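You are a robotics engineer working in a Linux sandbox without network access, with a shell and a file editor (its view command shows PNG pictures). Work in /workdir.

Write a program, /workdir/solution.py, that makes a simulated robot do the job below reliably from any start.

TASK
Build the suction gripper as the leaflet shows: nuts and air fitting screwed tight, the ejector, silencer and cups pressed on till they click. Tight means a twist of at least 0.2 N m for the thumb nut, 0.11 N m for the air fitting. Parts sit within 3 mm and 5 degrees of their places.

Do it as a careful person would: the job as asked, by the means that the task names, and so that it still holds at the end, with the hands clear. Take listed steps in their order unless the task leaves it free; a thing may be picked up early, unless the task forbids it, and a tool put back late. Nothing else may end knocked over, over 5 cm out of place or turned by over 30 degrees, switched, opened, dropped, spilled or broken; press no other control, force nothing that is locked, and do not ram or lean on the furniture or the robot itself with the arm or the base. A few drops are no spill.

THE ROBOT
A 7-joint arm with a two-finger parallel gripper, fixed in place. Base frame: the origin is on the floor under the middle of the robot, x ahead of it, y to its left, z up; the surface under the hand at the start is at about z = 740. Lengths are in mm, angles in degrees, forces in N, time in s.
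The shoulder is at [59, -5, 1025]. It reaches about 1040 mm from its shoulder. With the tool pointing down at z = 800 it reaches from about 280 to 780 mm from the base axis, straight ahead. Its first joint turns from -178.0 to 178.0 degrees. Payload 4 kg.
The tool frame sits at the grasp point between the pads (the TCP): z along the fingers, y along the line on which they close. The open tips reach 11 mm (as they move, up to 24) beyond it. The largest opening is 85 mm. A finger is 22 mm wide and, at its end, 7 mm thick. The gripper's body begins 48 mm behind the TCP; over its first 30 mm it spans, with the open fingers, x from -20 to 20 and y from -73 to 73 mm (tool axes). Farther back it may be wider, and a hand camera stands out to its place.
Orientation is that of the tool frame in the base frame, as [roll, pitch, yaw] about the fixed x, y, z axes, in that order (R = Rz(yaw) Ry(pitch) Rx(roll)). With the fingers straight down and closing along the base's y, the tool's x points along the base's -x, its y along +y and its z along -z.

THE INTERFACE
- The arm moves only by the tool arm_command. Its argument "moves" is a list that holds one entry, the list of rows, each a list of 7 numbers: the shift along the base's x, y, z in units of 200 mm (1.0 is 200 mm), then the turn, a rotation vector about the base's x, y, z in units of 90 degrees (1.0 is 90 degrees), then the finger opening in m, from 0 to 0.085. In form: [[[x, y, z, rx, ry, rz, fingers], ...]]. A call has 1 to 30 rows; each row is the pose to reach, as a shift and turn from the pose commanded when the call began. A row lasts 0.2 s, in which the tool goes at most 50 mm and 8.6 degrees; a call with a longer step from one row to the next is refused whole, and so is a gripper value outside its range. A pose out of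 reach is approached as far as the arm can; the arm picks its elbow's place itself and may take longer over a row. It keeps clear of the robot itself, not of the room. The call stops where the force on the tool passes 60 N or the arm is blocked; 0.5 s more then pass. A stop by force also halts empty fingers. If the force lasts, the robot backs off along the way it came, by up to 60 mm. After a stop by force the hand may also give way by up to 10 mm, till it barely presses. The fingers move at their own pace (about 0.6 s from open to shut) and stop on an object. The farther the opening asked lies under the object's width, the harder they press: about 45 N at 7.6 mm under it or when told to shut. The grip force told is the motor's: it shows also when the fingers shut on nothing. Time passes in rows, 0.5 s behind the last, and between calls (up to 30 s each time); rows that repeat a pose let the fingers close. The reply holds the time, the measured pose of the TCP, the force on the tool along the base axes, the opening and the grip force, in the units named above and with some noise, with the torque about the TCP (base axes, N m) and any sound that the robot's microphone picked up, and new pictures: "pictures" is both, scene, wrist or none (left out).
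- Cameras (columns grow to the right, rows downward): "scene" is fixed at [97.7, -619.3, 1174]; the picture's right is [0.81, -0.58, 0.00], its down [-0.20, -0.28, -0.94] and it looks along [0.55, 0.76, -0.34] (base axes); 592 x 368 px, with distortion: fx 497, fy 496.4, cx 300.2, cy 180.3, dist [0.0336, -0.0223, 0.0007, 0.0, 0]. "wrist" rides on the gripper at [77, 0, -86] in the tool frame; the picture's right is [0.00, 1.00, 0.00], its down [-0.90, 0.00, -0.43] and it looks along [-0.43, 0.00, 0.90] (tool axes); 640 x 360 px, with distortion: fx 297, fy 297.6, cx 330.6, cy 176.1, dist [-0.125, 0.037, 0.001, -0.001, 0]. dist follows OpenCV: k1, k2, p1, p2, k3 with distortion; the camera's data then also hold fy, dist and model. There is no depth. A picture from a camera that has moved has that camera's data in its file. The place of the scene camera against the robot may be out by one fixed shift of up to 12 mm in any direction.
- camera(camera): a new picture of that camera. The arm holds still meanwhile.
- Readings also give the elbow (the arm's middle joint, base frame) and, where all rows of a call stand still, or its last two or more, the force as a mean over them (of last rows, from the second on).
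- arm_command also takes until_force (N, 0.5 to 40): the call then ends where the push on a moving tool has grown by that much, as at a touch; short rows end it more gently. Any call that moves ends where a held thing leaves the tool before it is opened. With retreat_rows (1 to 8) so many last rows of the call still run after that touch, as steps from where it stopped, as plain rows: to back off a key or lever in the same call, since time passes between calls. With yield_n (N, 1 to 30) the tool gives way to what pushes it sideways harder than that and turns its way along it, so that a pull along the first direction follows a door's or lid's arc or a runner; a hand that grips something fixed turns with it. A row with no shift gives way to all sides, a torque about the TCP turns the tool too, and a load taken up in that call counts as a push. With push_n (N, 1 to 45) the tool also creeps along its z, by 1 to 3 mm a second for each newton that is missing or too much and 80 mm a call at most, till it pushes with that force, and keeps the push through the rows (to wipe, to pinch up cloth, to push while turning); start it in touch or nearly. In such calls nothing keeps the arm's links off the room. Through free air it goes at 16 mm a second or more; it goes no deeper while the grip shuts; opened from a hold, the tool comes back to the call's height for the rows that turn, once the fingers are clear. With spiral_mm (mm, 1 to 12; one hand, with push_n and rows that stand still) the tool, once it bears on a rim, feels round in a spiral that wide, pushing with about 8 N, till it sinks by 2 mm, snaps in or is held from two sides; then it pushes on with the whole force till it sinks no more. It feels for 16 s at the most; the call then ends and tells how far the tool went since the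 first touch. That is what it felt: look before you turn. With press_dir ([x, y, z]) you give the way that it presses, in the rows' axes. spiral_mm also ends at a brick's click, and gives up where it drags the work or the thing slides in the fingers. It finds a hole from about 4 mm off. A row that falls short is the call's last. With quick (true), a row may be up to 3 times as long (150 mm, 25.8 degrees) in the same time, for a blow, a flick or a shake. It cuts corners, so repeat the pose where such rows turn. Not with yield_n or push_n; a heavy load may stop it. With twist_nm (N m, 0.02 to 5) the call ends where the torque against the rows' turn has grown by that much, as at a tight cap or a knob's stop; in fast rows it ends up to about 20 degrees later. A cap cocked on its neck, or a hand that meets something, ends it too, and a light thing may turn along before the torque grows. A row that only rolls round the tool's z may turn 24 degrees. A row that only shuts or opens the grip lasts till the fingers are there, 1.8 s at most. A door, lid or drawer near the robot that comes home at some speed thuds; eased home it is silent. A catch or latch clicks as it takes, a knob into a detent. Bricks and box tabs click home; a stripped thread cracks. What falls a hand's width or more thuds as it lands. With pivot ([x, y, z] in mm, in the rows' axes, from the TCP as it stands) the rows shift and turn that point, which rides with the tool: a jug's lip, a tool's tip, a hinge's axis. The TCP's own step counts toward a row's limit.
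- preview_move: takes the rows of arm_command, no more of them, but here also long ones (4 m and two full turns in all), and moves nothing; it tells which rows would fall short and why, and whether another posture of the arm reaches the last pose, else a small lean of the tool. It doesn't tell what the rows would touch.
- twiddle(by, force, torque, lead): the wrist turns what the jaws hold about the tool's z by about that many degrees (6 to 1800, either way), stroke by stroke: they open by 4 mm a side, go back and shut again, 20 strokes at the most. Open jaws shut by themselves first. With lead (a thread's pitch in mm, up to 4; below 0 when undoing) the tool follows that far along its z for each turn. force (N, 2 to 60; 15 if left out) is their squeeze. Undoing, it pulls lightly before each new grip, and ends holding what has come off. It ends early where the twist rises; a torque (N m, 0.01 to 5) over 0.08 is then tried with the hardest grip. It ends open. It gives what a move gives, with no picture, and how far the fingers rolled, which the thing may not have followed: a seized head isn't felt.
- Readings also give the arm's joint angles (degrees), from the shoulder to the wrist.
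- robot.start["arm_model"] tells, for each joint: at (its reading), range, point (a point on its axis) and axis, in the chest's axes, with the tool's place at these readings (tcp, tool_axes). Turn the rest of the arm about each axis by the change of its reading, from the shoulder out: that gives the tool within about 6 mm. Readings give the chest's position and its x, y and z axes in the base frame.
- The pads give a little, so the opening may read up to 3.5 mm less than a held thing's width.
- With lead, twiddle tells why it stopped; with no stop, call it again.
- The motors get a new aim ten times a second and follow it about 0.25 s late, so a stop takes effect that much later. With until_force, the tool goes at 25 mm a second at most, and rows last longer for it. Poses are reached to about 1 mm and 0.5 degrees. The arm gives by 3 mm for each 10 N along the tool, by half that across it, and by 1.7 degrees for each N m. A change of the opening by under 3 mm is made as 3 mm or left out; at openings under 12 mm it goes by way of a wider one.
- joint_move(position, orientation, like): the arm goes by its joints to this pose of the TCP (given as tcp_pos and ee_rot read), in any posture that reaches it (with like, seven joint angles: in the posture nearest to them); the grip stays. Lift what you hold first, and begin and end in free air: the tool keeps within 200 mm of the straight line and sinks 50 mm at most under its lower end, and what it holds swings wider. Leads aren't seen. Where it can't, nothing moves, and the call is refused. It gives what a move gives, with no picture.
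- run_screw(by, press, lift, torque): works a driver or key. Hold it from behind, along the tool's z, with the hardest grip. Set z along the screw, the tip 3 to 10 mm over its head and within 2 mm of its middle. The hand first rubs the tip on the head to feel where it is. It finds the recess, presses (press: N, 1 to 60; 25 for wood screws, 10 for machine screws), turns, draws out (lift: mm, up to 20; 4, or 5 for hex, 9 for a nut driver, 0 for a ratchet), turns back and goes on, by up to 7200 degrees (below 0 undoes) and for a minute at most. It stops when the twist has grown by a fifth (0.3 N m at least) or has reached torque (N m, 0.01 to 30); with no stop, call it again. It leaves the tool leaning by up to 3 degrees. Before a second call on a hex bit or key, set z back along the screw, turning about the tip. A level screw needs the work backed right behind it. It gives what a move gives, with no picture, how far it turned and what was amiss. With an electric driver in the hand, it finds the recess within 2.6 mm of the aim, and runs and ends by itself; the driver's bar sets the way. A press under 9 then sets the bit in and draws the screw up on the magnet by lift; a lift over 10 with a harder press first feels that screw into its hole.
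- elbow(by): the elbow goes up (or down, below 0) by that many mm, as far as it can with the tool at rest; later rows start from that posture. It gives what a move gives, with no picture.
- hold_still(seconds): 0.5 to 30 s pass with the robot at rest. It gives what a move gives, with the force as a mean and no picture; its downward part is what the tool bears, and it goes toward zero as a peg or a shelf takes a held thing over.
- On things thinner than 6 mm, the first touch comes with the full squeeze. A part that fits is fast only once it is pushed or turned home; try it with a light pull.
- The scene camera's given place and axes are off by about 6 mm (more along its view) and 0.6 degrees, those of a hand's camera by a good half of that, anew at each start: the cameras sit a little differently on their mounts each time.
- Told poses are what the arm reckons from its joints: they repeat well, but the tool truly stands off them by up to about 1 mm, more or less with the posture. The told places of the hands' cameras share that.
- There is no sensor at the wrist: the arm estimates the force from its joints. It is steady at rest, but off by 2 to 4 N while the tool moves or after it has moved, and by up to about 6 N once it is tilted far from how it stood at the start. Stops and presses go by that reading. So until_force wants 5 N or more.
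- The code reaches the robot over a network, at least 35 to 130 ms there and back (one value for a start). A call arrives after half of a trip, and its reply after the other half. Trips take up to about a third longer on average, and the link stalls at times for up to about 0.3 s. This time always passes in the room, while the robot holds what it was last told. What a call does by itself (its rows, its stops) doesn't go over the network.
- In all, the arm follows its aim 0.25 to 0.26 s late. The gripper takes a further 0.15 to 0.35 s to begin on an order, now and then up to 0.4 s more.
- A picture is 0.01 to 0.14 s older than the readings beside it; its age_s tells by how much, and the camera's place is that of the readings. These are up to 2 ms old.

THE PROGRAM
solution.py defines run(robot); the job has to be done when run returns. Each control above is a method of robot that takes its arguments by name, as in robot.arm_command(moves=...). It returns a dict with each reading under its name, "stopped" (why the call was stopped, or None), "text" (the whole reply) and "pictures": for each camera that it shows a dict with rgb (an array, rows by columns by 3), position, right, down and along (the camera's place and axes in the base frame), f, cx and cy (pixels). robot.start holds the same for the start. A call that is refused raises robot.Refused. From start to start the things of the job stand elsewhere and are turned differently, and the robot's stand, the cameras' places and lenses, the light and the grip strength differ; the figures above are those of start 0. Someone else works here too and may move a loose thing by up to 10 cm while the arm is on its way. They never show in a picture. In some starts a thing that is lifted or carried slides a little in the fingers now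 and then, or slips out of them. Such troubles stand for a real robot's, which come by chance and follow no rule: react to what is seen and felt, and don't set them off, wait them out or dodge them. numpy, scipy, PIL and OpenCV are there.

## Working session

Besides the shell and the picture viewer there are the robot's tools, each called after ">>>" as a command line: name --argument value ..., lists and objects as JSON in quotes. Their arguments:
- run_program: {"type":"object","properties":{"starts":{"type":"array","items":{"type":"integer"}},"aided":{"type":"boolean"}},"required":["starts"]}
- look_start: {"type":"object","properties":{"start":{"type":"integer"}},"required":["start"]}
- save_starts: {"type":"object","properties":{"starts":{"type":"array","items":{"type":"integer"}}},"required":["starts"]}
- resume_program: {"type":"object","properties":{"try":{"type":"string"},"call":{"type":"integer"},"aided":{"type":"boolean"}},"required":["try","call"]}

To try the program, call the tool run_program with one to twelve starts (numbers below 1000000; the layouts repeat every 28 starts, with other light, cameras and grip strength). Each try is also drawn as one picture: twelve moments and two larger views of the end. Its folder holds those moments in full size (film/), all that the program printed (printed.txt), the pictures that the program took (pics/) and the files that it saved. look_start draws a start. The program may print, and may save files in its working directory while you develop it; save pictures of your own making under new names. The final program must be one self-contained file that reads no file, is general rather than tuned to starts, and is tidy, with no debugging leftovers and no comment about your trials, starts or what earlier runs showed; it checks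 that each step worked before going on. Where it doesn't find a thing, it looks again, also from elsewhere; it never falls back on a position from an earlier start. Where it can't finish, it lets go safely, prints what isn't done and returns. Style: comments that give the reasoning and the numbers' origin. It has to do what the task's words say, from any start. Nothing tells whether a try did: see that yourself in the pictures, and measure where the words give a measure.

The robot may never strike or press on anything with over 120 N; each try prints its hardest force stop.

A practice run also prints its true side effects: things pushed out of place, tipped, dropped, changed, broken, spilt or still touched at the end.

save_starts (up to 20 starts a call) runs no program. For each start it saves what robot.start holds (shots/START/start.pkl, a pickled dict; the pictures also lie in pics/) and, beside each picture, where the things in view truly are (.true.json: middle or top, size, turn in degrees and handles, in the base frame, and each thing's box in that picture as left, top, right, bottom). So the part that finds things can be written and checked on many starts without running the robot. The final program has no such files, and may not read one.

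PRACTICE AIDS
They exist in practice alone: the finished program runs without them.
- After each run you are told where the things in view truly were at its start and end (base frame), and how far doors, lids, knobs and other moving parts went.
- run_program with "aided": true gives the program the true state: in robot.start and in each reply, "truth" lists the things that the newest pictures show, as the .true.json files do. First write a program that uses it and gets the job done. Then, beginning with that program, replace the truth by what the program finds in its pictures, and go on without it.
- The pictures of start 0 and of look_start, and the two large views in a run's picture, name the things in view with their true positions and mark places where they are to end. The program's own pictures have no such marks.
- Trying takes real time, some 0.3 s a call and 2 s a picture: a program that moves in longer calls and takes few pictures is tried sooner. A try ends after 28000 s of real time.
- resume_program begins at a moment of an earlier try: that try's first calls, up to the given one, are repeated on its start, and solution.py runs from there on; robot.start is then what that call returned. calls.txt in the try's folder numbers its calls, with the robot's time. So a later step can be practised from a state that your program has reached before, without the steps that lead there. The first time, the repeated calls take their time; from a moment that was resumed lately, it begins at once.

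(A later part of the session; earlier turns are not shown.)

```bash
cd /workdir && cat src/50_part.py src/60_bench.py
```

```text
# ---------------------------------------------------------------- the small parts

# How a contour shows in a picture.
BY_COLOUR, BY_CONTRAST, DARK_INSIDE = 0, 1, 2


class Kind:
    """A turned part. `profile` lists (height, radius) from the end that goes down; `coloured` is
    the range of heights that has the colour, the rest being steel; `holes` are (height, radius)."""

    def __init__(self, name, colour, spot, profile, grips, coloured=(-1, 99), holes=(), either_end=False,
                 may_drop=0.0, give=0.5, squash=0.0):
        self.name, self.colour, self.spot, self.either_end = name, colour, spot, either_end
        self.grips, self.may_drop, self.give, self.squash = grips, may_drop, give, squash
        heights, self.radii = np.array(profile, float).T
        self.length, self.radius = heights[-1], self.radii.max()
        self.heights = heights + 1e-3 * np.arange(len(heights))
        self.coloured, self.holes = coloured, holes
        self.mark = (max(coloured[0], 0) + min(coloured[1], self.length)) / 2
        self.contours = None

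    def radius_at(self, height):
        return np.interp(height, self.heights, self.radii, left=0, right=0)

    def first_hit(self, points, eye):
        """For rays from the eye through the points: whether they meet the part, how far beyond
        the points, and whether that spot is coloured."""
        beyond = np.arange(-self.length - self.radius, self.length + self.radius, 0.5)
        path = points[:, None] + unit(points - eye)[:, None] * beyond[:, None]
        inside = np.hypot(path[..., 0], path[..., 1]) < self.radius_at(path[..., 2])
        first, hit = inside.argmax(1), inside.any(1)
        height = path[np.arange(len(points)), first, 2]
        return hit, np.where(hit, beyond[first], np.inf), hit & (height > self.coloured[0]) & (height < self.coloured[1])

    def contour(self, slant):
        """72 points of the contours seen from 190 mm at `slant` degrees off the axis (towards +y):
        place, outward normal, how the contour shows, and the length that each point stands for."""
        eye = np.array([0, 190 * np.sin(np.radians(slant)), 190 * np.cos(np.radians(slant)) + self.length / 2])
        points, tangents, holes = [], [], []
        for index, (height, radius) in enumerate([*zip(self.heights, self.radii), *self.holes]):
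            for way in heading(np.linspace(0, 360, int(4.2 * radius), endpoint=False)):
                points.append(radius * way + height * UP)
                tangents.append(np.cross(way, UP))
                holes.append(index >= len(self.heights))
        for side in (-1, 1):
            for height in np.arange(0.75, self.length, 1.5):
                points.append([side * self.radius_at(height), 0, height])
                tangents.append([side * (self.radius_at(height + 0.2) - self.radius_at(height - 0.2)), 0, 0.4])
                holes.append(False)
        points, holes = np.array(points), np.array(holes)
        normals = np.cross(unit(tangents), unit(points - eye))
        lengths = 1.5 * norm(normals)
        normals = unit(normals)
        normals[holes] *= np.sign(np.sum(normals * points * [1, 1, 0], -1))[holes, None]
        hit_in, depth_in, colour_in = self.first_hit(points - 0.4 * normals, eye)
        hit_out, depth_out, colour_out = self.first_hit(points + 0.4 * normals, eye)
        normals[~holes & np.where(colour_in != colour_out, colour_out, hit_out & ~hit_in)] *= -1
        outer = (hit_in != hit_out) | (colour_in != colour_out)
        in_front = np.minimum(depth_in, depth_out) > -1.5
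        corner = in_front & hit_in & hit_out & (np.abs(points[:, 1]) > 0.01) & (np.minimum(depth_in, depth_out) < 1.5)
        shows = np.where(holes, DARK_INSIDE, np.where(colour_in != colour_out, BY_COLOUR, BY_CONTRAST))
        lengths *= np.where(holes, 2.0 * corner, np.where(outer, 1.0, 0.4 * corner))
        picks = np.searchsorted(np.cumsum(lengths), (np.arange(72) + 0.5) / 72 * lengths.sum())
        return points[picks] - self.length / 2 * UP, normals[picks], shows[picks], lengths.sum() / 72

    def evidence(self, view, centres, axes, width):
        """How well a view bears out each of many poses, probing `width` mm to both sides of the
        contours: the sum over the contour's length, and the length that was in sight."""
        if self.contours is None:
            self.contours = [np.array(c, np.float32) for c in zip(*map(self.contour, range(0, 181, 10)))]
        centres, axes = view.eye.to_local(centres), axes @ view.eye.axes
        across = unit(np.cross(axes, centres) + 1e-6)
        frames = np.stack([across, np.cross(axes, across), axes], 1).astype(np.float32)
        points, normals, shows, length = (c[np.round(angle(axes, -centres) / 10).astype(int)] for c in self.contours)
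        points, normals = points @ frames + centres[:, None].astype(np.float32), width * normals @ frames
        maps = view.maps(self.colour)
        inner, outer = (sample(maps, view.camera.pixels(points + side * normals)) for side in (-1, 1))
        colour, shade, bench = np.moveaxis(inner - outer, -1, 0)[:3]
        contrast = np.hypot(shade, bench)
        value = np.where(shows == BY_COLOUR, colour, np.where(shows == DARK_INSIDE, np.tanh(-shade / 2), np.tanh(contrast) - 0.3 * inner[..., 2]))
        seen = inner[..., 3] * outer[..., 3]
        return length * np.sum(seen * (value - 0.2), 1), length * seen.sum(1)


FILTER = Kind("filter", "bronze", 5.5, [(0, 8), (14, 8)], grips=(6, 8), either_end=True, may_drop=6)
STEM = Kind("stem", "gold", 3, [(0, 8.5), (9, 8.5), (9, 11.8), (12, 11.8), (12, 6.2), (47, 6.2), (49, 4), (58, 4)],
            grips=(24, 32), coloured=(49, 99))
NUT = Kind("thumb nut", "gold", 9, [(0, 13.5), (14, 13.5)], grips=(5.5, 7), holes=[(0, 4), (14, 4)],
           either_end=True, may_drop=6)
FITTING = Kind("air fitting", "red", 4, [(0, 6), (7, 6), (7, 10.7), (28, 10.7), (28, 9), (32, 9)], grips=(20,),
               coloured=(28.2, 99))
EJECTOR = Kind("ejector", "green", 11, [(0, 9), (22, 9), (22, 10.8), (47, 10.8), (47, 6), (55, 6)], grips=(34,))
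SILENCER = Kind("silencer", "white", 9, [(0, 11.5), (27, 11.5), (30, 9)], grips=(12, 17), holes=[(0, 6.5)], may_drop=1)
CUP = Kind("cup", "blue", 11, [(0, 8.8), (9, 8.8), (11.5, 13.3), (14.5, 13.3), (16.7, 10), (19, 14.4), (22, 14.4),
                               (24, 10.5), (30, 16)], grips=(12, 17), give=3.0, squash=14.0)
KINDS = [CUP, EJECTOR, NUT, FILTER, FITTING, STEM, SILENCER]


class Part:
    """A part's middle and its axis, which points to the end that is to go up."""

    def __init__(self, kind, centre, axis, score=0.0):
        self.kind, self.centre, self.axis, self.score = kind, np.array(centre, float), unit(axis), score

    @property
    def stands(self):
        return self.axis[2] > 0.99999

    @property
    def plausible(self):
        """True parts score 0.25 to 0.6; a lying stem less, as its steel hardly stands out."""
        return self.score > (0.08 if self.kind is STEM and not self.stands else 0.2)

    def to_base(self, frame):
        return Part(self.kind, frame.to_base(self.centre), frame.axes @ self.axis, self.score)

    def to_local(self, frame):
        return Part(self.kind, frame.to_local(self.centre), self.axis @ frame.axes, self.score)

    def at(self, height):
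        return self.centre + np.multiply.outer(height - self.kind.length / 2, self.axis)

    def distance(self, points):
        """How far points lie outside the cylinder that wraps the part."""
        along = np.clip((points - self.centre) @ self.axis, -self.kind.length / 2, self.kind.length / 2)
        off = points - self.centre - np.multiply.outer(along, self.axis)
        beyond = off @ self.axis
        across = np.sqrt(np.maximum(np.sum(off ** 2, -1) - beyond ** 2, 0))
        return np.hypot(beyond, np.maximum(across - self.kind.radius_at(np.clip(along + self.kind.length / 2, 0.01, self.kind.length - 0.01)), 0))

    def showing(self, view):
        """How much of the part's colour a view has where its top would be; NaN if out of sight."""
        height = min(self.kind.coloured[1], self.kind.length) - 2
        values = view.at(view.maps(self.kind.colour)[..., 0],
                         self.at(height) + 0.65 * self.kind.radius_at(height) * heading(np.arange(0, 360, 30)))
        return mean_of_seen(values) if np.isfinite(values).sum() > 3 else np.nan

    def surface(self, spacing=2.0):
        heights = np.union1d(np.arange(0, self.kind.length, spacing), self.kind.heights)
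        first, second = basis(self.axis)
        ring = heading(np.arange(0, 360, 5 * spacing)) @ np.array([first, second, self.axis])
        return (self.at(heights)[:, None] + self.kind.radius_at(heights)[:, None, None] * ring).reshape(-1, 3)


class Fitter:
    """Fits one kind of part, which has to rest on the `ground` (a Relief), to some views."""

    # Stages of the search: (probe width, scatter) in mm.
    COARSE = [(4, 3), (3.5, 2.5), (3, 2), (2.5, 1.5), (2, 1.5), (2, 1), (1.5, 1), (1.5, 0.8), (1, 0.7)]
    FINE = [(1.2, 0.8), (1, 0.6), (1, 0.5), (0.8, 0.4), (0.8, 0.4), (0.8, 0.3), (0.8, 0.25), (0.8, 0.2)]

    def __init__(self, kind, views, ground):
        self.kind, self.views, self.ground = kind, views, ground

    def rims(self, centres, axes):
        """Points on the part's rims, among them the lowest of each."""
        level = unit(np.cross(axes, UP + 1e-6))
        ring = heading(np.arange(0, 360, 45)) @ np.stack([level, np.cross(axes, level), axes], 1)
        middles = centres[:, None] + (self.kind.heights - self.kind.length / 2)[:, None] * axes[:, None]
        return (middles[:, :, None] + self.kind.radii[:, None, None] * ring[:, None]).reshape(len(centres), -1, 3)

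    def misfit(self, centres, axes):
        """How far poses sink into the ground or float over it; its steps are known to 2 or 3 mm.
        Both halves of a part need a support, but the second may be a thing that is not mapped."""
        rims = self.rims(centres, axes)
        gaps = np.maximum(rims[..., 2] - self.ground.with_margin(3)[self.ground.cells(rims)], 0)
        ahead = np.sum((rims - centres[:, None]) * (axes * [1, 1, 0] + [1e-6, 0, 0])[:, None], -1) > 0
        first, second = np.sort([np.where(half, gaps, 99).min(1) for half in (ahead, ~ahead)], 0)
        return np.maximum(self.ground.rise(rims, -2), 0) + first + np.minimum(second, 8) / 3

    def scores(self, centres, axes, width):
        total, length = np.sum([self.kind.evidence(view, centres, axes, width) for view in self.views], 0)
        return total - 0.03 * length * np.minimum(self.misfit(centres, axes), 10)

    def climb(self, centres, axes, stages, shifts=np.eye(3), swings=np.eye(3)):
        """Improves several poses side by side. At each stage it scatters trial poses round each one,
        along the given directions of shift and swing, and moves it to the mean of the best."""
        chance = np.random.default_rng(0)
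        lever = np.hypot(self.kind.length / 2.5, self.kind.radius / 2)
        for width, scatter in stages:
            steps = chance.normal(0, scatter, (2, 20, 3))
            steps = np.hstack([steps, -steps])
            trial_centres = centres[:, None] + steps[0] @ shifts
            trial_axes = unit(axes[:, None] + steps[1] @ swings / lever)
            value = self.scores(trial_centres.reshape(-1, 3), trial_axes.reshape(-1, 3), width)
            best = np.argsort(-value.reshape(len(centres), -1))[:, :6, None]
            centres = np.take_along_axis(trial_centres, best, 1).mean(1)
            axes = unit(np.take_along_axis(trial_axes, best, 1).mean(1))
        return centres, axes

    def best(self, centres, axes):
        """The best of some poses as a Part. Its score is the evidence per length of contour."""
        value = self.scores(centres, axes, 1.0)
        centre, axis = centres[value.argmax()], axes[value.argmax()]
        length = sum(self.kind.evidence(view, centre[None], axis[None], 1.0)[1][0] for view in self.views)
        return Part(self.kind, centre, -axis if self.kind.either_end and axis[2] < 0 else axis, value.max() / (length + 20))

    def from_spot(self, spot):
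        """Fits a part, lying any way, whose coloured stretch was seen near `spot`."""
        kind, index = self.kind, np.arange(400)
        rise = 1 - index / 399 * (1 if kind.either_end else 2)
        axes = heading(137.508 * index) * np.sqrt(1 - rise ** 2)[:, None] + rise[:, None] * UP   # an even spiral
        centres = spot - (kind.mark - kind.length / 2) * axes
        sight = sum(unit(view.eye.origin - spot) for view in self.views)
        for _ in range(2):     # a spot is least sure along the line of sight
            centres = centres + self.ground.rise(self.rims(centres, axes), 0)[:, None] * sight / sight[2]
        value = self.scores(centres, axes, 3.0)
        seeds = []
        for _ in range(7):
            seeds.append(value.argmax())
            value[angle(axes, axes[seeds[-1]]) < 25] = -np.inf
        part = self.best(*self.climb(centres[seeds], axes[seeds], self.COARSE))
        # Ends that look alike are told apart only in the fine fit, so it tries both ways round.
        part = self.best(*self.climb(np.array([part.centre] * 2), np.array([part.axis, -part.axis]), self.FINE))
        # A small tilt cannot last: the lowest thing to lean on tips a nut by 15 degrees.
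        standing = self.standing(part.at(kind.mark))
        if (norm(standing.at(kind.mark) - part.at(kind.mark)) < kind.radius + 4
                and standing.score > np.interp(angle(part.axis, UP), [10, 13, 45], [0.6, 0.85, 1]) * part.score):
            return standing
        return part

    def standing(self, place):
        """Fits a part that stands on its lower end near a place."""
        foot = self.ground.with_margin(2)[self.ground.cells(place)]
        centre = np.array([[*place[:2], foot + self.kind.length / 2]])
        return self.best(*self.climb(centre, UP[None], self.COARSE[1::2] + self.FINE + self.FINE[-2:], np.diag([1, 1, 0]), np.zeros((3, 3))))


def colour_spots(kind, views, lowest, highest):
    """Places in space where the views agree on a spot of a kind's colour and size, best first."""
    images, lines = [], []
    for view in views:
        size = kind.spot * view.camera.focal[0] / (view.eye.origin[2] - lowest - 20)
        colour = view.maps(kind.colour)[..., 0] * view.free
        image = blurred(colour, size) - blurred(colour, 2 * size)
        images.append(image)
        rows, columns = np.nonzero((image > 0.07) & (image == cv2.dilate(image, np.ones((9, 9), np.uint8))))
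        if len(rows):
            rays = view.camera.rays(np.column_stack([columns, rows])) @ view.eye.axes.T
            rays = rays[rays[:, 2] < -0.4]
            lengths = (np.arange(lowest, highest, 1.5) - view.eye.origin[2]) / rays[:, 2:]
            lines.append(view.eye.origin + rays[:, None] * lengths[..., None])
    if not lines:
        return []
    lines = np.vstack(lines)
    values = np.array([view.at(np.minimum(image, 0.3), lines) for view, image in zip(views, images)])
    second = np.sort(np.nan_to_num(values), 0)[-2]            # it takes two views to fix a place
    agreement = mean_of_seen(values) + second
    rows, best = np.arange(len(lines)), agreement.argmax(1)
    return [lines[row, best[row]] for row in np.argsort(-agreement[rows, best]) if second[row, best[row]] > 0.06]


def blurred(image, size):
    """Nearly a Gaussian blur, at a cost that does not grow with its size."""
    width = 2 * int(size) + 1
    for _ in range(3):
        image = cv2.blur(image, (width, width))
    return image


# ---------------------------------------------------------------- the leaflet

class Seat:
    """Where a part goes on the manifold. `mouth` and `home` are the heights of the part's lower end
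    over the manifold's top where it meets its seat and where it ends. `entry` is the range of depths
    under the mouth at which it stops in a light touch once it has found the seat; on the rim it stops
    higher. A thread is its pitch and the torque at which the task calls it tight."""

    def __init__(self, kind, place, mouth, home, entry, thread=None, clicks=False, bottoms=True):
        self.kind, self.place, self.mouth, self.home = kind, place, mouth, home
        self.entry, self.thread, self.clicks, self.bottoms = entry, thread, clicks, bottoms

    def part(self, manifold):
        return Part(self.kind, manifold.at(self.place, self.home + self.kind.length / 2), UP)


# The leaflet's order; the plate goes on before the nuts.
SEATS = [*(Seat(FILTER, place, 0, -24, (3.6, 5), bottoms=False) for place in BORES),
         *(Seat(STEM, place, 0, -9.5, (7, 12)) for place in BORES),
         *(Seat(NUT, place, 19, 10, (0.6, 4), thread=(1.25, 0.2)) for place in STUDS),
         Seat(FITTING, AIR_PORT, 0, -5, (0.6, 5), thread=(1.0, 0.11)),
         Seat(EJECTOR, VAC_PORT, 0, -22, (5.5, 20), clicks=True),
         Seat(SILENCER, VAC_PORT, 33, 24, (5.5, 11), clicks=True),
         *(Seat(CUP, place, 48, 39, (5.5, 12), clicks=True) for place in BORES)]


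# ---------------------------------------------------------------- what is on the bench

def lying_flat(doubt):
    """The doubt about a slab that can only slide and turn on its base."""
    return doubt, doubt, 0.01, 0.01, 0.01, doubt


def under_plate(plate):
    """The manifold's frame from that of the plate on it."""
    return Frame(plate.to_base(-np.array(PLATE_HOME)), plate.axes)


class Bench:
    """All that the pictures have told about the things on the bench."""

    def __init__(self):
        self.board, self.manifold, self.plate = new_board(), new_manifold(), new_plate()
        self.loose, self.fitted = [], []
        self.mounted, self.clamped = [], False      # the seats that are filled; whether the plate is on
        self.clutter = None

    @property
    def level(self):
        return self.board.frame.origin[2] - 10

    def plate_home(self):
        return Frame(self.manifold.frame.to_base(PLATE_HOME), self.manifold.frame.axes)

    def follow_manifold(self):
        """The manifold is loose, and what is fitted to it goes along."""
        self.fitted = [seat.part(self.manifold) for seat in self.mounted]
        if self.clamped:
            self.plate.frame = self.plate_home()

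    def find_manifold(self, views, covers=(), least=0.55):
        """Follows small shifts of the manifold. Returns whether it was seen: a true fit has some
        70 % of the contour on edges, a false one 30 %."""
        manifold, before = self.manifold, self.manifold.frame
        covers = [*covers, *(part.surface(4) for part in self.fitted)]
        share, doubt, reaches = 0, 3, (5, 2.5, 1.2)
        if self.clamped:     # the plate hides much of the manifold, so it leads; it has 0.5 mm of play
            share = self.plate.fit(views, lying_flat(doubt), reaches, covers)
            manifold.frame, doubt, reaches = under_plate(self.plate.frame), 0.5, (1.5, 1.2)
        share = max(share, manifold.fit(views, lying_flat(doubt), reaches, covers + self.plate.bodies()))
        if share < least:
            manifold.frame = before
        self.follow_manifold()
        return share >= least

    def search_manifold(self, views):
        """Finds the manifold after a larger move; under the plate, by that."""
        manifold, before = self.manifold, self.manifold.frame
        if self.clamped:
            self.plate.locate(views, before.origin, (260, 260), before.origin[2:] + 10, lying_flat(7))
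            manifold.best_fit(map(under_plate, self.plate.frame.both_ways()), views, lying_flat(1), self.plate.bodies())
        else:
            manifold.locate(views, before.origin, (260, 260), before.origin[2:], lying_flat(7))
        self.follow_manifold()
        if self.find_manifold(views):
            return True
        manifold.frame = before
        self.follow_manifold()
        return False

    def over_manifold(self, point):
        return (np.abs(self.manifold.frame.to_local(point)[:2]) < self.manifold.half).all()

    def map_clutter(self, views):
        """Whatever is neither board nor bare bench in every view is some larger thing: the bin,
        the cloth, the leaflet. Its height is a guess that rises inwards like the leaflet's slope."""
        grid = level_grid((0, 0), (420, 540), 3, -10)
        places = self.board.frame.to_base(grid)
        bare = np.any([view.at(cv2.blur(view.colour("bench"), (3, 3)), places) > 0.55 for view in views], 0)
        _, patches, sizes, _ = cv2.connectedComponentsWithStats(cv2.morphologyEx(bare.astype(np.uint8), cv2.MORPH_OPEN, disc(1)))
        bare = (patches > 0) & (sizes[patches, cv2.CC_STAT_AREA] > 300)  # not the green in drawings
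        front = grid[:, 0, 0][np.argmax(bare.sum(1) > 100)]              # the bench ends here
        taken = ~bare & (grid[..., 0] > front + 6) & (np.abs(grid[..., :2]) > self.board.half + 6).any(-1)
        taken = cv2.morphologyEx(taken.astype(np.uint8), cv2.MORPH_OPEN, disc(6))   # drops the small parts
        inside = 3 * cv2.distanceTransform(taken, cv2.DIST_L2, 3)
        self.clutter = np.where(taken, np.minimum(70 + 1.2 * inside, 190), 0).astype(np.float32)

    def clutter_at(self, points):
        """How high the larger things may stand over the bench at these places."""
        cells = self.board.frame.to_local(points)[..., 1::-1] / 3 + np.array(self.clutter.shape[::-1]) // 2
        return sample(self.clutter, cells, cv2.INTER_NEAREST)

    def find_parts(self, views, centre, radius, sure=0):
        """Updates the loose parts within a circle, and returns all that the views show there. Only
        within `sure` mm of its centre are they good enough to tell that a part has gone."""
        def off(point):
            return norm((point - centre)[:2])

        found = []
        for kind in KINDS:
            tried, fits = [], []
            for spot in colour_spots(kind, views, self.level + 2, self.level + 100):
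                if (off(spot) > radius + 30 or any(norm(spot - other) < kind.spot + 4 for other in tried)
                        or self.clutter_at(spot) > 95 or any(part.distance(spot) < 3 for part in self.fitted + found)):
                    continue
                tried.append(spot)
                near = sorted((view for view in views if view.sees(spot)), key=lambda view: norm(view.eye.origin - spot))
                fits.append(Fitter(kind, near[:4], self.ground(spot)).from_spot(spot))
            for part in sorted(fits, key=lambda part: -part.score):
                if part.plausible and self.clutter_at(part.centre) < 85 and not any(
                        other.distance(part.centre) < 3 or part.distance(other.centre) < 3 for other in self.fitted + found):
                    found.append(part)
        found = [part for part in found if off(part.centre) < radius]
        known = [part for part in self.loose if off(part.centre) >= sure
                 and all(norm(part.centre - other.centre) > 12 for other in found)]
        for part in known:                   # one that was missed is doubtful, but still an obstacle
            part.score *= 0.5 if off(part.centre) < radius else 1
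        # The kit has no spares, so any more than the open seats take are illusions or have gone.
        ranked = sorted(found + known, key=lambda part: -part.score - 0.15 * (part in found))
        self.loose = [part for kind in KINDS for part in [part for part in ranked if part.kind is kind][:self.lacking(kind)]]
        return found

    def lacking(self, kind):
        return sum(seat.kind is kind and seat not in self.mounted for seat in SEATS)

    def ground(self, place):
        """What a loose part may rest on near a place."""
        return Relief(self, place, (80, 80), 1, self.fitted)


class Relief:
    """A height map of a piece of the bench."""

    def __init__(self, bench, centre, half, cell, parts, slabs=None, clutter=False):
        grid = level_grid(centre[:2], half, cell, bench.level)
        self.corner, self.cell, self.grid = grid[0, 0, :2], cell, grid
        self.heights = (bench.level + (bench.clutter_at(grid) if clutter else 0 * grid[..., 2])).astype(np.float32)
        for slab in (bench.board, bench.manifold, bench.plate) if slabs is None else slabs:
            up = slab.frame.axes[:, 2]
            for box in slab.boxes:
                top = grid + UP * ((box[5] - (grid - slab.frame.origin) @ up) / up[2])[..., None]
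                local = slab.frame.to_local(top)[..., :2]
                covered = ((local > box[[0, 2]]) & (local < box[[1, 3]])).all(-1)
                self.heights[covered] = np.maximum(self.heights, top[..., 2])[covered]
        for part in parts:
            points = part.surface(1.0)
            points = points[(np.abs(points[:, :2] - centre[:2]) < half).all(1)]
            layer = np.zeros_like(self.heights)
            np.maximum.at(layer, self.cells(points), points[:, 2])
            if len(points):
                self.heights = np.maximum(self.heights, cv2.morphologyEx(layer, cv2.MORPH_CLOSE, disc(part.kind.radius // cell + 1)))
        self.widened = {}

    def cells(self, points):
        return tuple(np.clip(((points[..., k] - self.corner[k]) / self.cell + 0.5).astype(np.int32), 0, size - 1)
                     for k, size in enumerate(self.heights.shape))

    def with_margin(self, margin):
        """The map with everything widened by a margin, or narrowed by one below 0."""
        if margin not in self.widened:
            self.widened[margin] = (cv2.dilate if margin > 0 else cv2.erode)(self.heights, disc(abs(margin) / self.cell))
        return self.widened[margin]

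    def rise(self, points, margin):
        """How far each set of points has to go up to be above the map."""
        return np.max(self.with_margin(margin)[self.cells(points)] - points[..., 2], -1)
```

```bash
cd /workdir && cat src/65_plan.py src/70_eyes.py
```

```text
# ---------------------------------------------------------------- choosing grasps

# What a grasp is for: to fit the part, to stand it up on the board, or to lay it there so that
# the next grasp can stand it up.
FIT, STAND, LAY = 0, 1, 2


class Grasp:
    """A pose of the hand, with the width of what it takes and the opening it comes with."""

    def __init__(self, pos, rot, width, opening, cost, purpose=FIT, drop=0.0):
        self.pos, self.rot, self.width, self.opening = pos, rot, width, opening
        self.cost, self.purpose, self.drop = cost, purpose, drop


def ways_in(rot):
    """The steepest direction along which open fingers slide past what is between them."""
    return unit(UP - rot[..., 2:, 1] * rot[..., 1])


def doubt_of(points):
    """The clearance that points of the hand keep from the ground: the hand's shape is known
    best at the tips."""
    return np.interp(points[:, 2], [-50, 5], [5, 1.2])


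class Room:
    """Rates poses of the hand near a place by the room round it and by the arm's reach."""

    # Cost by the margin (mm) that is kept from the sides of known things, and from the larger
    # things' guessed shape, which the hand may feel its way into if there is no other way.
    KNOWN = {0: 7, 1.5: 4, 3: 2, 6: 0.7, 12: 0}
    GUESSED = {-30: 16, -16: 11, -6: 6, 3: 2, 12: 0}

    def __init__(self, arm, bench, centre, half=(260, 260), cell=1.0, leave_out=()):
        self.arm = arm
        parts = [part for part in bench.loose + bench.fitted if part not in leave_out]
        slabs = [slab for slab in (bench.board, bench.manifold, bench.plate) if slab not in leave_out]
        self.known = Relief(bench, centre, half, cell, parts, slabs)
        self.guessed = Relief(bench, centre, np.add(half, 100), 3, [], [], clutter=True)

    def reach_cost(self, pos, rot):
        stretch, bend, roll = self.arm.posture(pos, rot)
        cost = 3 * ramp(stretch, 0.92, 0.98) + 3 * ramp(stretch, 0.42, 0.345) + 2 * ramp(np.abs(roll), 110, 158)
        return np.where(self.arm.reaches(pos, rot) & self.arm.reaches(pos + 30 * ways_in(rot), rot), cost, np.inf)

    def room_cost(self, pos, rot, points):
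        """For poses of a hand that has these points, on the last 20 mm of its way in."""
        cost = np.zeros(len(pos))
        tips = np.flatnonzero(points[:, 2] > points[:, 2].max() - 5)
        for first in range(0, len(pos), 200000 // len(points)):
            batch = slice(first, first + 200000 // len(points))
            placed = pos[batch, None] + points @ rot[batch].transpose(0, 2, 1) - doubt_of(points)[:, None] * UP
            placed = np.hstack([placed] + [placed[:, tips] + back * ways_in(rot[batch])[:, None] for back in (8, 20)])
            for relief, prices, worst in ((self.known, self.KNOWN, np.inf), (self.guessed, self.GUESSED, 25)):
                cells, price = relief.cells(placed), np.full(len(placed), worst, float)
                for margin in prices:
                    price[(relief.with_margin(margin)[cells] < placed[..., 2]).all(1)] = prices[margin]
                cost[batch] += price
        return cost

    def cost(self, pos, rot, width, opening):
        """The whole cost of poses at which the fingers move between two openings."""
        cost = self.reach_cost(pos, rot)
        fine = np.isfinite(cost)
        shut = hand_points(width)
        cost[fine] += self.room_cost(pos[fine], rot[fine], np.vstack([hand_points(opening), shut[shut[:, 2] > 10]]))
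        return cost


@cache
def holds_for(kind):
    """Ways in which a part can sit between the pads, its axis slanting in their plane: the axis
    and the middle in tool axes, the width, the cost, the purpose and the drop at letting go."""
    places = np.linspace(-1, 1, 31) * min(30, kind.length + 1)
    slant, x, z = (grid.ravel() for grid in np.meshgrid(np.arange(-180, 180, 10), places, places))
    axes = np.column_stack([np.sin(np.radians(slant)), 0 * x, -np.cos(np.radians(slant))])
    heights = np.arange(0.25, kind.length, 0.5)
    radii = kind.radius_at(heights)
    line = np.column_stack([x, z])[:, None] + (heights - kind.length / 2)[:, None] * axes[:, None, ::2]
    outside = np.maximum(np.abs(line[..., 0]) - 11, line[..., 1])     # of the pad; z counts from its tip
    radius = np.max(radii * (outside < 1.5), 1)
    touching = (outside < -1) & (radii > radius[:, None] - kind.give)
    contact = 0.5 * touching.sum(1)
    good = contact >= 4
    axes, radius, contact, touching = axes[good], radius[good], contact[good], touching[good]
    widths = 2 * np.round(radius * 2) / 2
    centres = np.column_stack([x[good], 0 * radius, z[good] + tip_reach(widths)])
    off_middle = np.abs(np.sum(touching * (heights - kind.length / 2), 1) / touching.sum(1))
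    cost = 5 * ramp(contact, 13, 4) + 0.06 * off_middle + 2 * ramp(np.min(np.where(touching, outside[good], 0), 1), -6, -1)
    # How far the hand would reach below the part when that stands on the board, or lies on it.
    sides = np.cross(axes, [0, 1, 0]) * -np.sign(axes[:, :1] + 1e-9)
    ups = axes * np.where(kind.either_end & (axes[:, 2:] > 0), -1, 1)
    below = np.zeros((2, len(axes)))
    for width in np.unique(widths):
        corners = np.vstack([box_corners(box) for box in hand_boxes(width)])
        for row, (up, depth) in enumerate(((ups, kind.length / 2), (sides, kind.radius))):
            lowest = np.min(up @ corners.T - 1.5 * doubt_of(corners), 1) - np.sum(up * centres, 1)
            below[row, widths == width] = np.maximum(-lowest - depth, 0)[widths == width]
    stands = below[0] <= kind.may_drop
    drops = np.where(stands, below[0], below[1])
    cost += np.where(stands, 12 + 4 * ramp(ups[:, 2], -0.7, 0), 24) + 0.4 * drops
    good = stands | (below[1] <= 3)
    return [column[good] for column in (axes, centres, widths, cost, np.where(stands, STAND, LAY), drops)]


def turns_that_align(tool_axes, axis, closing):
    """Orientations of the tool that bring axes in its xz plane onto `axis`, its y onto `closing`."""
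    y = np.broadcast_to([0.0, 1.0, 0.0], tool_axes.shape)
    there = np.stack(np.broadcast_arrays(axis, closing, np.cross(axis, closing)), -1)
    return there @ np.stack([tool_axes, y, np.cross(tool_axes, y)], -2)


def cost_of_repeating(pos, rot, failed):
    """Keeps poses of the hand away from the grasps that have failed."""
    return sum(10 * ((angle(rot[..., 2], grasp.rot[:, 2]) < 12) & (np.abs(rot[..., 1] @ grasp.rot[:, 1]) > 0.95)
                     & (norm(pos - grasp.pos) < 25)) for grasp in failed)


def grasp_by_ends(room, part, failed):
    """For a part that lies close along a wall; it serves only to lay the part elsewhere."""
    if abs(part.axis[2]) > 0.72:
        return None
    width = part.kind.length
    side, lean, x, depth = (grid.ravel() for grid in np.meshgrid((-1, 1), np.arange(-60, 61, 10), (-7, 0, 7), (2, 4, 5.5)))
    closing = np.outer(side, part.axis)
    along = turn(np.outer(lean, part.axis)) @ -unit(UP - part.axis[2] * part.axis)
    rot = np.stack([np.cross(closing, along), closing, along], -1)
    pos = part.centre - np.einsum("nij,nj->ni", rot, np.column_stack([x, 0 * x, tip_reach(width) - depth]))
    cost = 40 + 0.03 * np.abs(lean) + 0.2 * np.abs(x) - depth + cost_of_repeating(pos, rot, failed) + room.cost(pos, rot, width, width + 11)
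    k = cost.argmin()
    return Grasp(pos[k], rot[k], width, width + 11, cost[k], LAY) if np.isfinite(cost[k]) else None


def plan_grasp(room, part, failed, lean=0.0):
    """The cheapest grasp of a loose part. One that stands is taken for fitting by a hand with that lean."""
    kind = part.kind
    axes, centres, widths, costs, purposes, drops = holds_for(kind)
    if part.stands:
        for rank, height in enumerate(kind.grips):
            width = 2 * kind.radius_at(np.arange(height, kind.length, 0.25)).max()
            axis = hand_down(0.0, lean)[2]
            centre = tip_reach(width) * UP + (kind.length / 2 - height - 11 * abs(axis[0])) * axis
            axes, centres = np.vstack([axes, axis]), np.vstack([centres, centre])
            widths, costs = np.append(widths, width), np.append(costs, 0.7 * rank)
            purposes, drops = np.append(purposes, FIT), np.append(drops, 0)
    level = unit(np.cross(part.axis, UP + 1e-6))
    closings = heading(np.arange(0, 360, 15)) @ np.array([level, np.cross(part.axis, level), UP])
    closings = closings[np.abs(closings[:, 2]) < 0.72]
    slants, slant_of = np.unique(np.round(axes, 6), axis=0, return_inverse=True)
    turns = turns_that_align(slants[:, None], part.axis, closings)
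    holds, ways = np.nonzero(turns[slant_of.ravel(), :, 2, 2] < -0.45)
    rot = turns[slant_of.ravel()[holds], ways]
    pos = part.centre - np.einsum("nij,nj->ni", rot, centres[holds])
    base = costs[holds] + 3 * np.abs(rot[:, 2, 1]) + 1.5 * (1 - rot[:, 2, 2] ** 2)
    base += cost_of_repeating(pos, rot, failed)
    best, reach = grasp_by_ends(room, part, failed), room.reach_cost(pos, rot)
    for width in np.unique(widths):
        for gap, price in ((13, 0), (7, 2)):
            # The tips alone sort out most; of each orientation the best three are then rated in full.
            picks = np.flatnonzero((widths[holds] == width) & (base + reach + price < (best.cost if best else np.inf)))
            tips = np.vstack([box_corners(box)[1::2] for box in (*hand_boxes(width + gap)[[0, 6]], *hand_boxes(width)[[0, 6]])])
            rough = base[picks] + room.room_cost(pos[picks], rot[picks], tips)
            family = (slant_of.ravel()[holds[picks]] * 24 + ways[picks])[np.isfinite(rough)]
            picks, rough = picks[np.isfinite(rough)], rough[np.isfinite(rough)]
            order = np.lexsort((rough, family))
            picks = picks[order[np.arange(len(order)) - np.searchsorted(family[order], family[order]) < 3]]
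            total = base[picks] + price + room.cost(pos[picks], rot[picks], width, width + gap)
            if len(picks) and total.min() < (best.cost if best else np.inf):
                k = picks[total.argmin()]
                best = Grasp(pos[k], rot[k], width, width + gap, total.min(), purposes[holds[k]], drops[holds[k]])
    return best


def cost_of_raising(room, kind, centres, axes):
    """How hard it is to take parts that lie level so that they can be stood up: the hand has to
    come over their upper ends, at about 50 degrees to their axes."""
    choices = []
    for side in (-1, 1):
        rot = turns_that_align(turn([0, -50 * side, 0]) @ -UP, axes, side * np.cross(axes, UP))
        choices.append(room.cost(centres + 5 * UP - 22 * rot[..., 2], rot, 2 * kind.radius, 2 * kind.radius + 13))
    return np.min(choices, 0)


def plan_put_down(arm, bench, held, grasp):
    """The hand's pose that stands or lays a held part on a free spot of the board."""
    board = bench.board.frame
    room = Room(arm, bench, board.origin, (380, 520), 2.0)
    flat = np.abs(room.known.heights - board.origin[2]) < 1.5
    space = 2 * cv2.distanceTransform(flat.astype(np.uint8), cv2.DIST_L2, 5)
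    spots = room.known.grid[::9, ::9].reshape(-1, 3) + 10 * UP
    reach = norm((spots - arm.shoulder)[:, :2])
    price = (8 * ramp(space[::9, ::9].ravel(), 65, 15) + 0.005 * norm(spots - arm.pos)
             + 5 * ramp(reach, 620, 700) + 3 * ramp(reach, 420, 320) + 99 * (space[::9, ::9].ravel() < held.kind.radius + 5))
    best = np.argsort(price)[:60]
    closings, opening = heading(np.arange(0, 360, 15)), max(2 * held.kind.radius, grasp.width) + 12
    if grasp.purpose != LAY:
        rot, height = turns_that_align(held.axis, UP, closings), held.kind.length / 2
    elif held.axis[1]:                       # held by its ends
        rot, height = hand_down(bearing(closings)), held.kind.radius
    else:
        rot, height = turns_that_align(held.axis, np.cross(UP, closings) * np.sign(held.axis[0]), closings), held.kind.radius
    spot, way = np.repeat(best, len(rot)), np.tile(np.arange(len(rot)), len(best))
    pos = spots[spot] + (height + grasp.drop) * UP - rot[way] @ held.centre
    total = price[spot] + room.cost(pos, rot[way], grasp.width, opening) + 0.004 * norm(turn_vector(rot @ arm.rot.T))[way]
    if grasp.purpose == LAY:
        total += np.minimum(cost_of_raising(room, held.kind, spots[spot] + height * UP, rot[way] @ held.axis), 30)
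    k = total.argmin()
    return Grasp(pos[k], rot[way[k]], grasp.width, opening, total[k], grasp.purpose, grasp.drop)


# ---------------------------------------------------------------- moving about and looking

BENCH_LEVEL = 740.0                          # as the task gives it; a touch then tells it exactly
MOUNT_DOUBT = (3, 3, 3, 0.6, 0.6, 0.6)       # mm and degrees
PLATE_DOUBT = (10, 10, 10, 20, 20, 5)        # it may lean on something


class Rover:
    """The arm on the bench: it moves clear of what is known and takes the pictures that tell more."""

    def __init__(self, robot):
        self.arm, self.bench = Arm(robot), Bench()
        self.camera = Camera(robot.start["pictures"]["wrist"], self.arm.tool)
        self.load = np.zeros((0, 3))         # points of what the hand holds, in tool axes

    def surroundings(self):
        bench = self.bench
        return Relief(bench, bench.board.frame.origin, (420, 540), 3, bench.loose + bench.fitted, clutter=True)

    def lacking_height(self, relief, points):
        """How far sets of points have to go up to pass 15 mm over all that is known, and 6 mm over
        any loose part that may stand on the board where none is known."""
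        tallest = STEM.length if self.bench.lacking(STEM) else FITTING.length
        return np.maximum(relief.rise(points, 12) + 15, self.bench.level + 10 + tallest + 6 - points[..., 2].min(-1))

    def go_home(self):
        """High over the bench, in the arm's plain posture."""
        arm = self.arm
        pos = np.array([[*arm.pos[:2], max(arm.pos[2], 1000)]])
        arm.line(arm.within_reach(pos, arm.rot[None])[0])
        with suppress(Mishap):
            arm.unwind(arm.shoulder + [430, 50, 40], hand_down(0.0, 12))

    def go(self, pos, rot, **options):
        """Travels to a pose; if the arm's posture does not allow that, by way of its plain one."""
        arm = self.arm
        if abs(arm.joints[2]) > 40:          # the elbow has swung aside to spare the last joint
            arm.call("elbow", by=300)
        if not self.travel(pos, rot, **options) and arm.fell_short:
            self.go_home()
            self.travel(pos, rot, **options)
        if arm.stopped:
            raise Mishap(arm.stopped)

    def travel(self, pos, rot, **options):
        """To a pose by a way that is clear of everything, but no higher: what slips out of the
        fingers should not fall far."""
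        arm = self.arm
        places, turns = arm.route(pos, rot)
        if self.bench.clutter is not None:
            points = np.vstack([hand_points(max(arm.width, 1), 1.5), hand_points(max(arm.opening, arm.width, 1), 1.5), self.load])
            rise = self.lacking_height(self.surroundings(), places[:, None] + points @ turns.transpose(0, 2, 1))
            heights = places[:, 2] + np.maximum(rise, 0)
            heights = np.minimum(np.maximum.accumulate(heights), np.maximum.accumulate(heights[::-1])[::-1])
            if rise.max() > 0:               # rows cut corners, so it rises a step early and sinks a step late
                places[:, 2] = np.max([heights, np.r_[heights[1:], 0], np.r_[0, heights[:-1]]], 0)
        places = arm.within_reach(places, turns)
        return arm.along([(places[:1], turns[:1]), (places, turns), ([pos], [rot])], **options)

    def view(self):
        """The picture that came with the last move, or a new one."""
        arm = self.arm
        if not arm.reply.get("pictures"):
            arm.shift(0, rest=0, picture=True)
        return View(self.camera, arm.reply["pictures"]["wrist"]["rgb"], arm.tool, max(arm.width, 1))

    def look(self, target, offset, lean=12, yaw=None):
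        """Takes a picture that has the target at `offset` in the camera's axes, or farther off
        where things are in the hand's way. The hand leans as the arm's reach needs it."""
        arm, mount = self.arm, self.camera.mount
        yaw = bearing(target - arm.shoulder) if yaw is None else yaw
        relief = self.surroundings() if self.bench.clutter is not None else None
        for change in sorted(range(-30, 50, 4), key=abs):
            rot = hand_down(yaw, lean + change)
            for farther in np.arange(1, 2.5, 0.1):
                pos = target - rot @ mount.to_base(farther * np.array(offset))
                if relief is None or self.lacking_height(relief, pos + hand_points(85, 1.5) @ rot.T) < 0:
                    break
            if 0.38 < arm.posture(pos, rot)[0] < 0.96:
                break
        arm.opening = 85.0
        with suppress(Mishap):               # a picture from where it stopped serves too
            self.go(pos, rot, rest=2, picture=True)
        return self.view()

    def look_round(self, place, distance):
        """Three views of a place from different sides."""
        return [self.look(place, np.array(way) * distance) for way in ((-0.4, -0.25, 1), (0, 0.4, 1.1), (0.4, -0.25, 1))]

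    def survey(self, spread=1.0, twist=0.0):
        """Twelve overlapping views of the board and the bench round it."""
        board = self.bench.board
        return [self.look(board.at((spread * x, spread * y * way)), (0, -30, 270), lean, board.frame.yaw + twist)
                for x, lean, way in ((-150, 8, 1), (0, 18, -1), (160, 30, 1)) for y in (-280, -95, 95, 280)]

    def take_stock(self):
        """Calibrates the camera on the manifold and maps the bench."""
        arm, bench = self.arm, self.bench
        self.go_home()
        ahead = np.array([arm.shoulder[0] + 510, arm.shoulder[1] + 75, BENCH_LEVEL])
        for aside in ([0, 0, 0], [90, -110, 0], [-60, 130, 0], [90, 130, 0]):
            far = [self.look(ahead + aside + [0, side, 0], (0, -90, 430), yaw=0) for side in (-110, 110)]
            close = self.calibrate(far, ahead)
            if close:
                break
        else:
            raise Unfinished("the manifold was not found")
        self.balance(close)
        for view in far + close:
            view.refresh()
        bench.board.search(far, ahead, (480, 640), bench.manifold.frame.origin[2] - 38)
        bench.board.frame = min(bench.board.frame.both_ways(), key=lambda frame: abs(frame.yaw))
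        bench.board.fit(far, (10, 10, 0.1, 0.05, 0.05, 3), (12, 6, 3))
        self.touch_manifold()
        views = self.survey()
        bench.manifold.fit(far + close + views, (3, 3, 0.01, 0.05, 0.05, 1), (3, 2, 1.2), mount_doubt=MOUNT_DOUBT)
        bench.board.frame.origin[2] = bench.manifold.frame.origin[2] - 38
        if bench.board.fit(views, (5, 5, 0.01, 0.01, 0.01, 2), (5, 3, 2)) < 0.4:
            bench.board.locate(views, ahead, (480, 640), bench.board.frame.origin[2:], (10, 10, 0.01, 0.01, 0.01, 3))
            bench.board.frame = min(bench.board.frame.both_ways(), key=lambda frame: abs(frame.yaw))
        bench.plate.locate(views, bench.board.frame.origin, (300, 440), [bench.level + 24], PLATE_DOUBT)
        bench.map_clutter(views + far)
        bench.find_parts(views, bench.board.frame.origin, 600)

    def calibrate(self, far, ahead):
        """Finds the manifold in two far views, and corrects the camera's mount from three close ones
        between which the hand only turns about its own axis. Returns those, or None if it failed."""
        arm, manifold, camera = self.arm, self.bench.manifold, self.camera
        top = BENCH_LEVEL + 48
        camera.mount = camera.told_mount
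        for view in far:
            view.refresh()
        manifold.search(far, ahead, (360, 460), top)
        rough = manifold.frame.origin
        if max(manifold.locate([view], rough, (150, 150), [top], (10, 10, 10, 1, 1, 5)) for view in far) < 0.4:
            return None
        frames, close = [], []
        for yaw in bearing(rough - arm.shoulder) + np.array([-100, 0, 100]):
            self.go(arm.within_reach(rough[None] + 100 * UP, hand_down(yaw)[None])[0], hand_down(yaw), rest=3, picture=True)
            close.append(self.view())
            manifold.locate(close[-1:], rough, (150, 150), [top], (10, 10, 10, 1, 1, 5))
            frames.append(manifold.frame)
        # Each view puts the manifold off its true place by the mount's error, turned with the hand.
        rows = np.vstack([np.hstack([np.eye(3), -view.tool.axes]) for view in close] + [[0, 0, 1, 0, 0, 0]])
        solution = np.linalg.lstsq(rows, np.hstack([frame.origin for frame in frames] + [top]), rcond=None)[0]
        manifold.frame = Frame(solution[:3], frames[1].axes)
        camera.mount = Frame(camera.mount.origin + solution[3:], camera.mount.axes)
        for view in far + close:
            view.refresh()
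        return close if manifold.fit(far + close, (3, 3, 1, 1, 1, 1), (3, 2, 1.2), mount_doubt=MOUNT_DOUBT) > 0.6 else None

    def balance(self, views):
        """Takes the board round the manifold, the commonest thing there, as neutral grey."""
        grid = level_grid((0, 0), (135, 80), 3, -38)
        ring = self.bench.manifold.frame.to_base(grid[(np.abs(grid[..., :2]) > (105, 72)).any(-1)])
        colours = np.vstack([sample(view.rgb, view.project(ring))[view.sees(ring)] for view in views]) + 8.0
        colours = colours[colours.mean(1) > np.percentile(colours.mean(1), 40)]
        self.camera.neutral = np.median(colours / colours.mean(1, keepdims=True), 0).astype(np.float32)

    def touch_manifold(self):
        """Pictures leave heights least sure; a touch with the shut tips ties them to the arm's."""
        arm, manifold = self.arm, self.bench.manifold
        arm.opening = 0.0
        top = manifold.at(PLATE_PLACE, tip_reach(0))
        arm.line(top + 12 * UP, rest=3)
        if arm.line(top - 10 * UP, step=1.2, rest=0, until_force=6) or arm.fell_short:
            raise Mishap("the manifold's top was not felt")
        manifold.frame = Frame([*manifold.frame.origin[:2], arm.pos[2] - tip_reach(0)], yawed(manifold.frame.yaw))
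        arm.shift(90 * UP)
```

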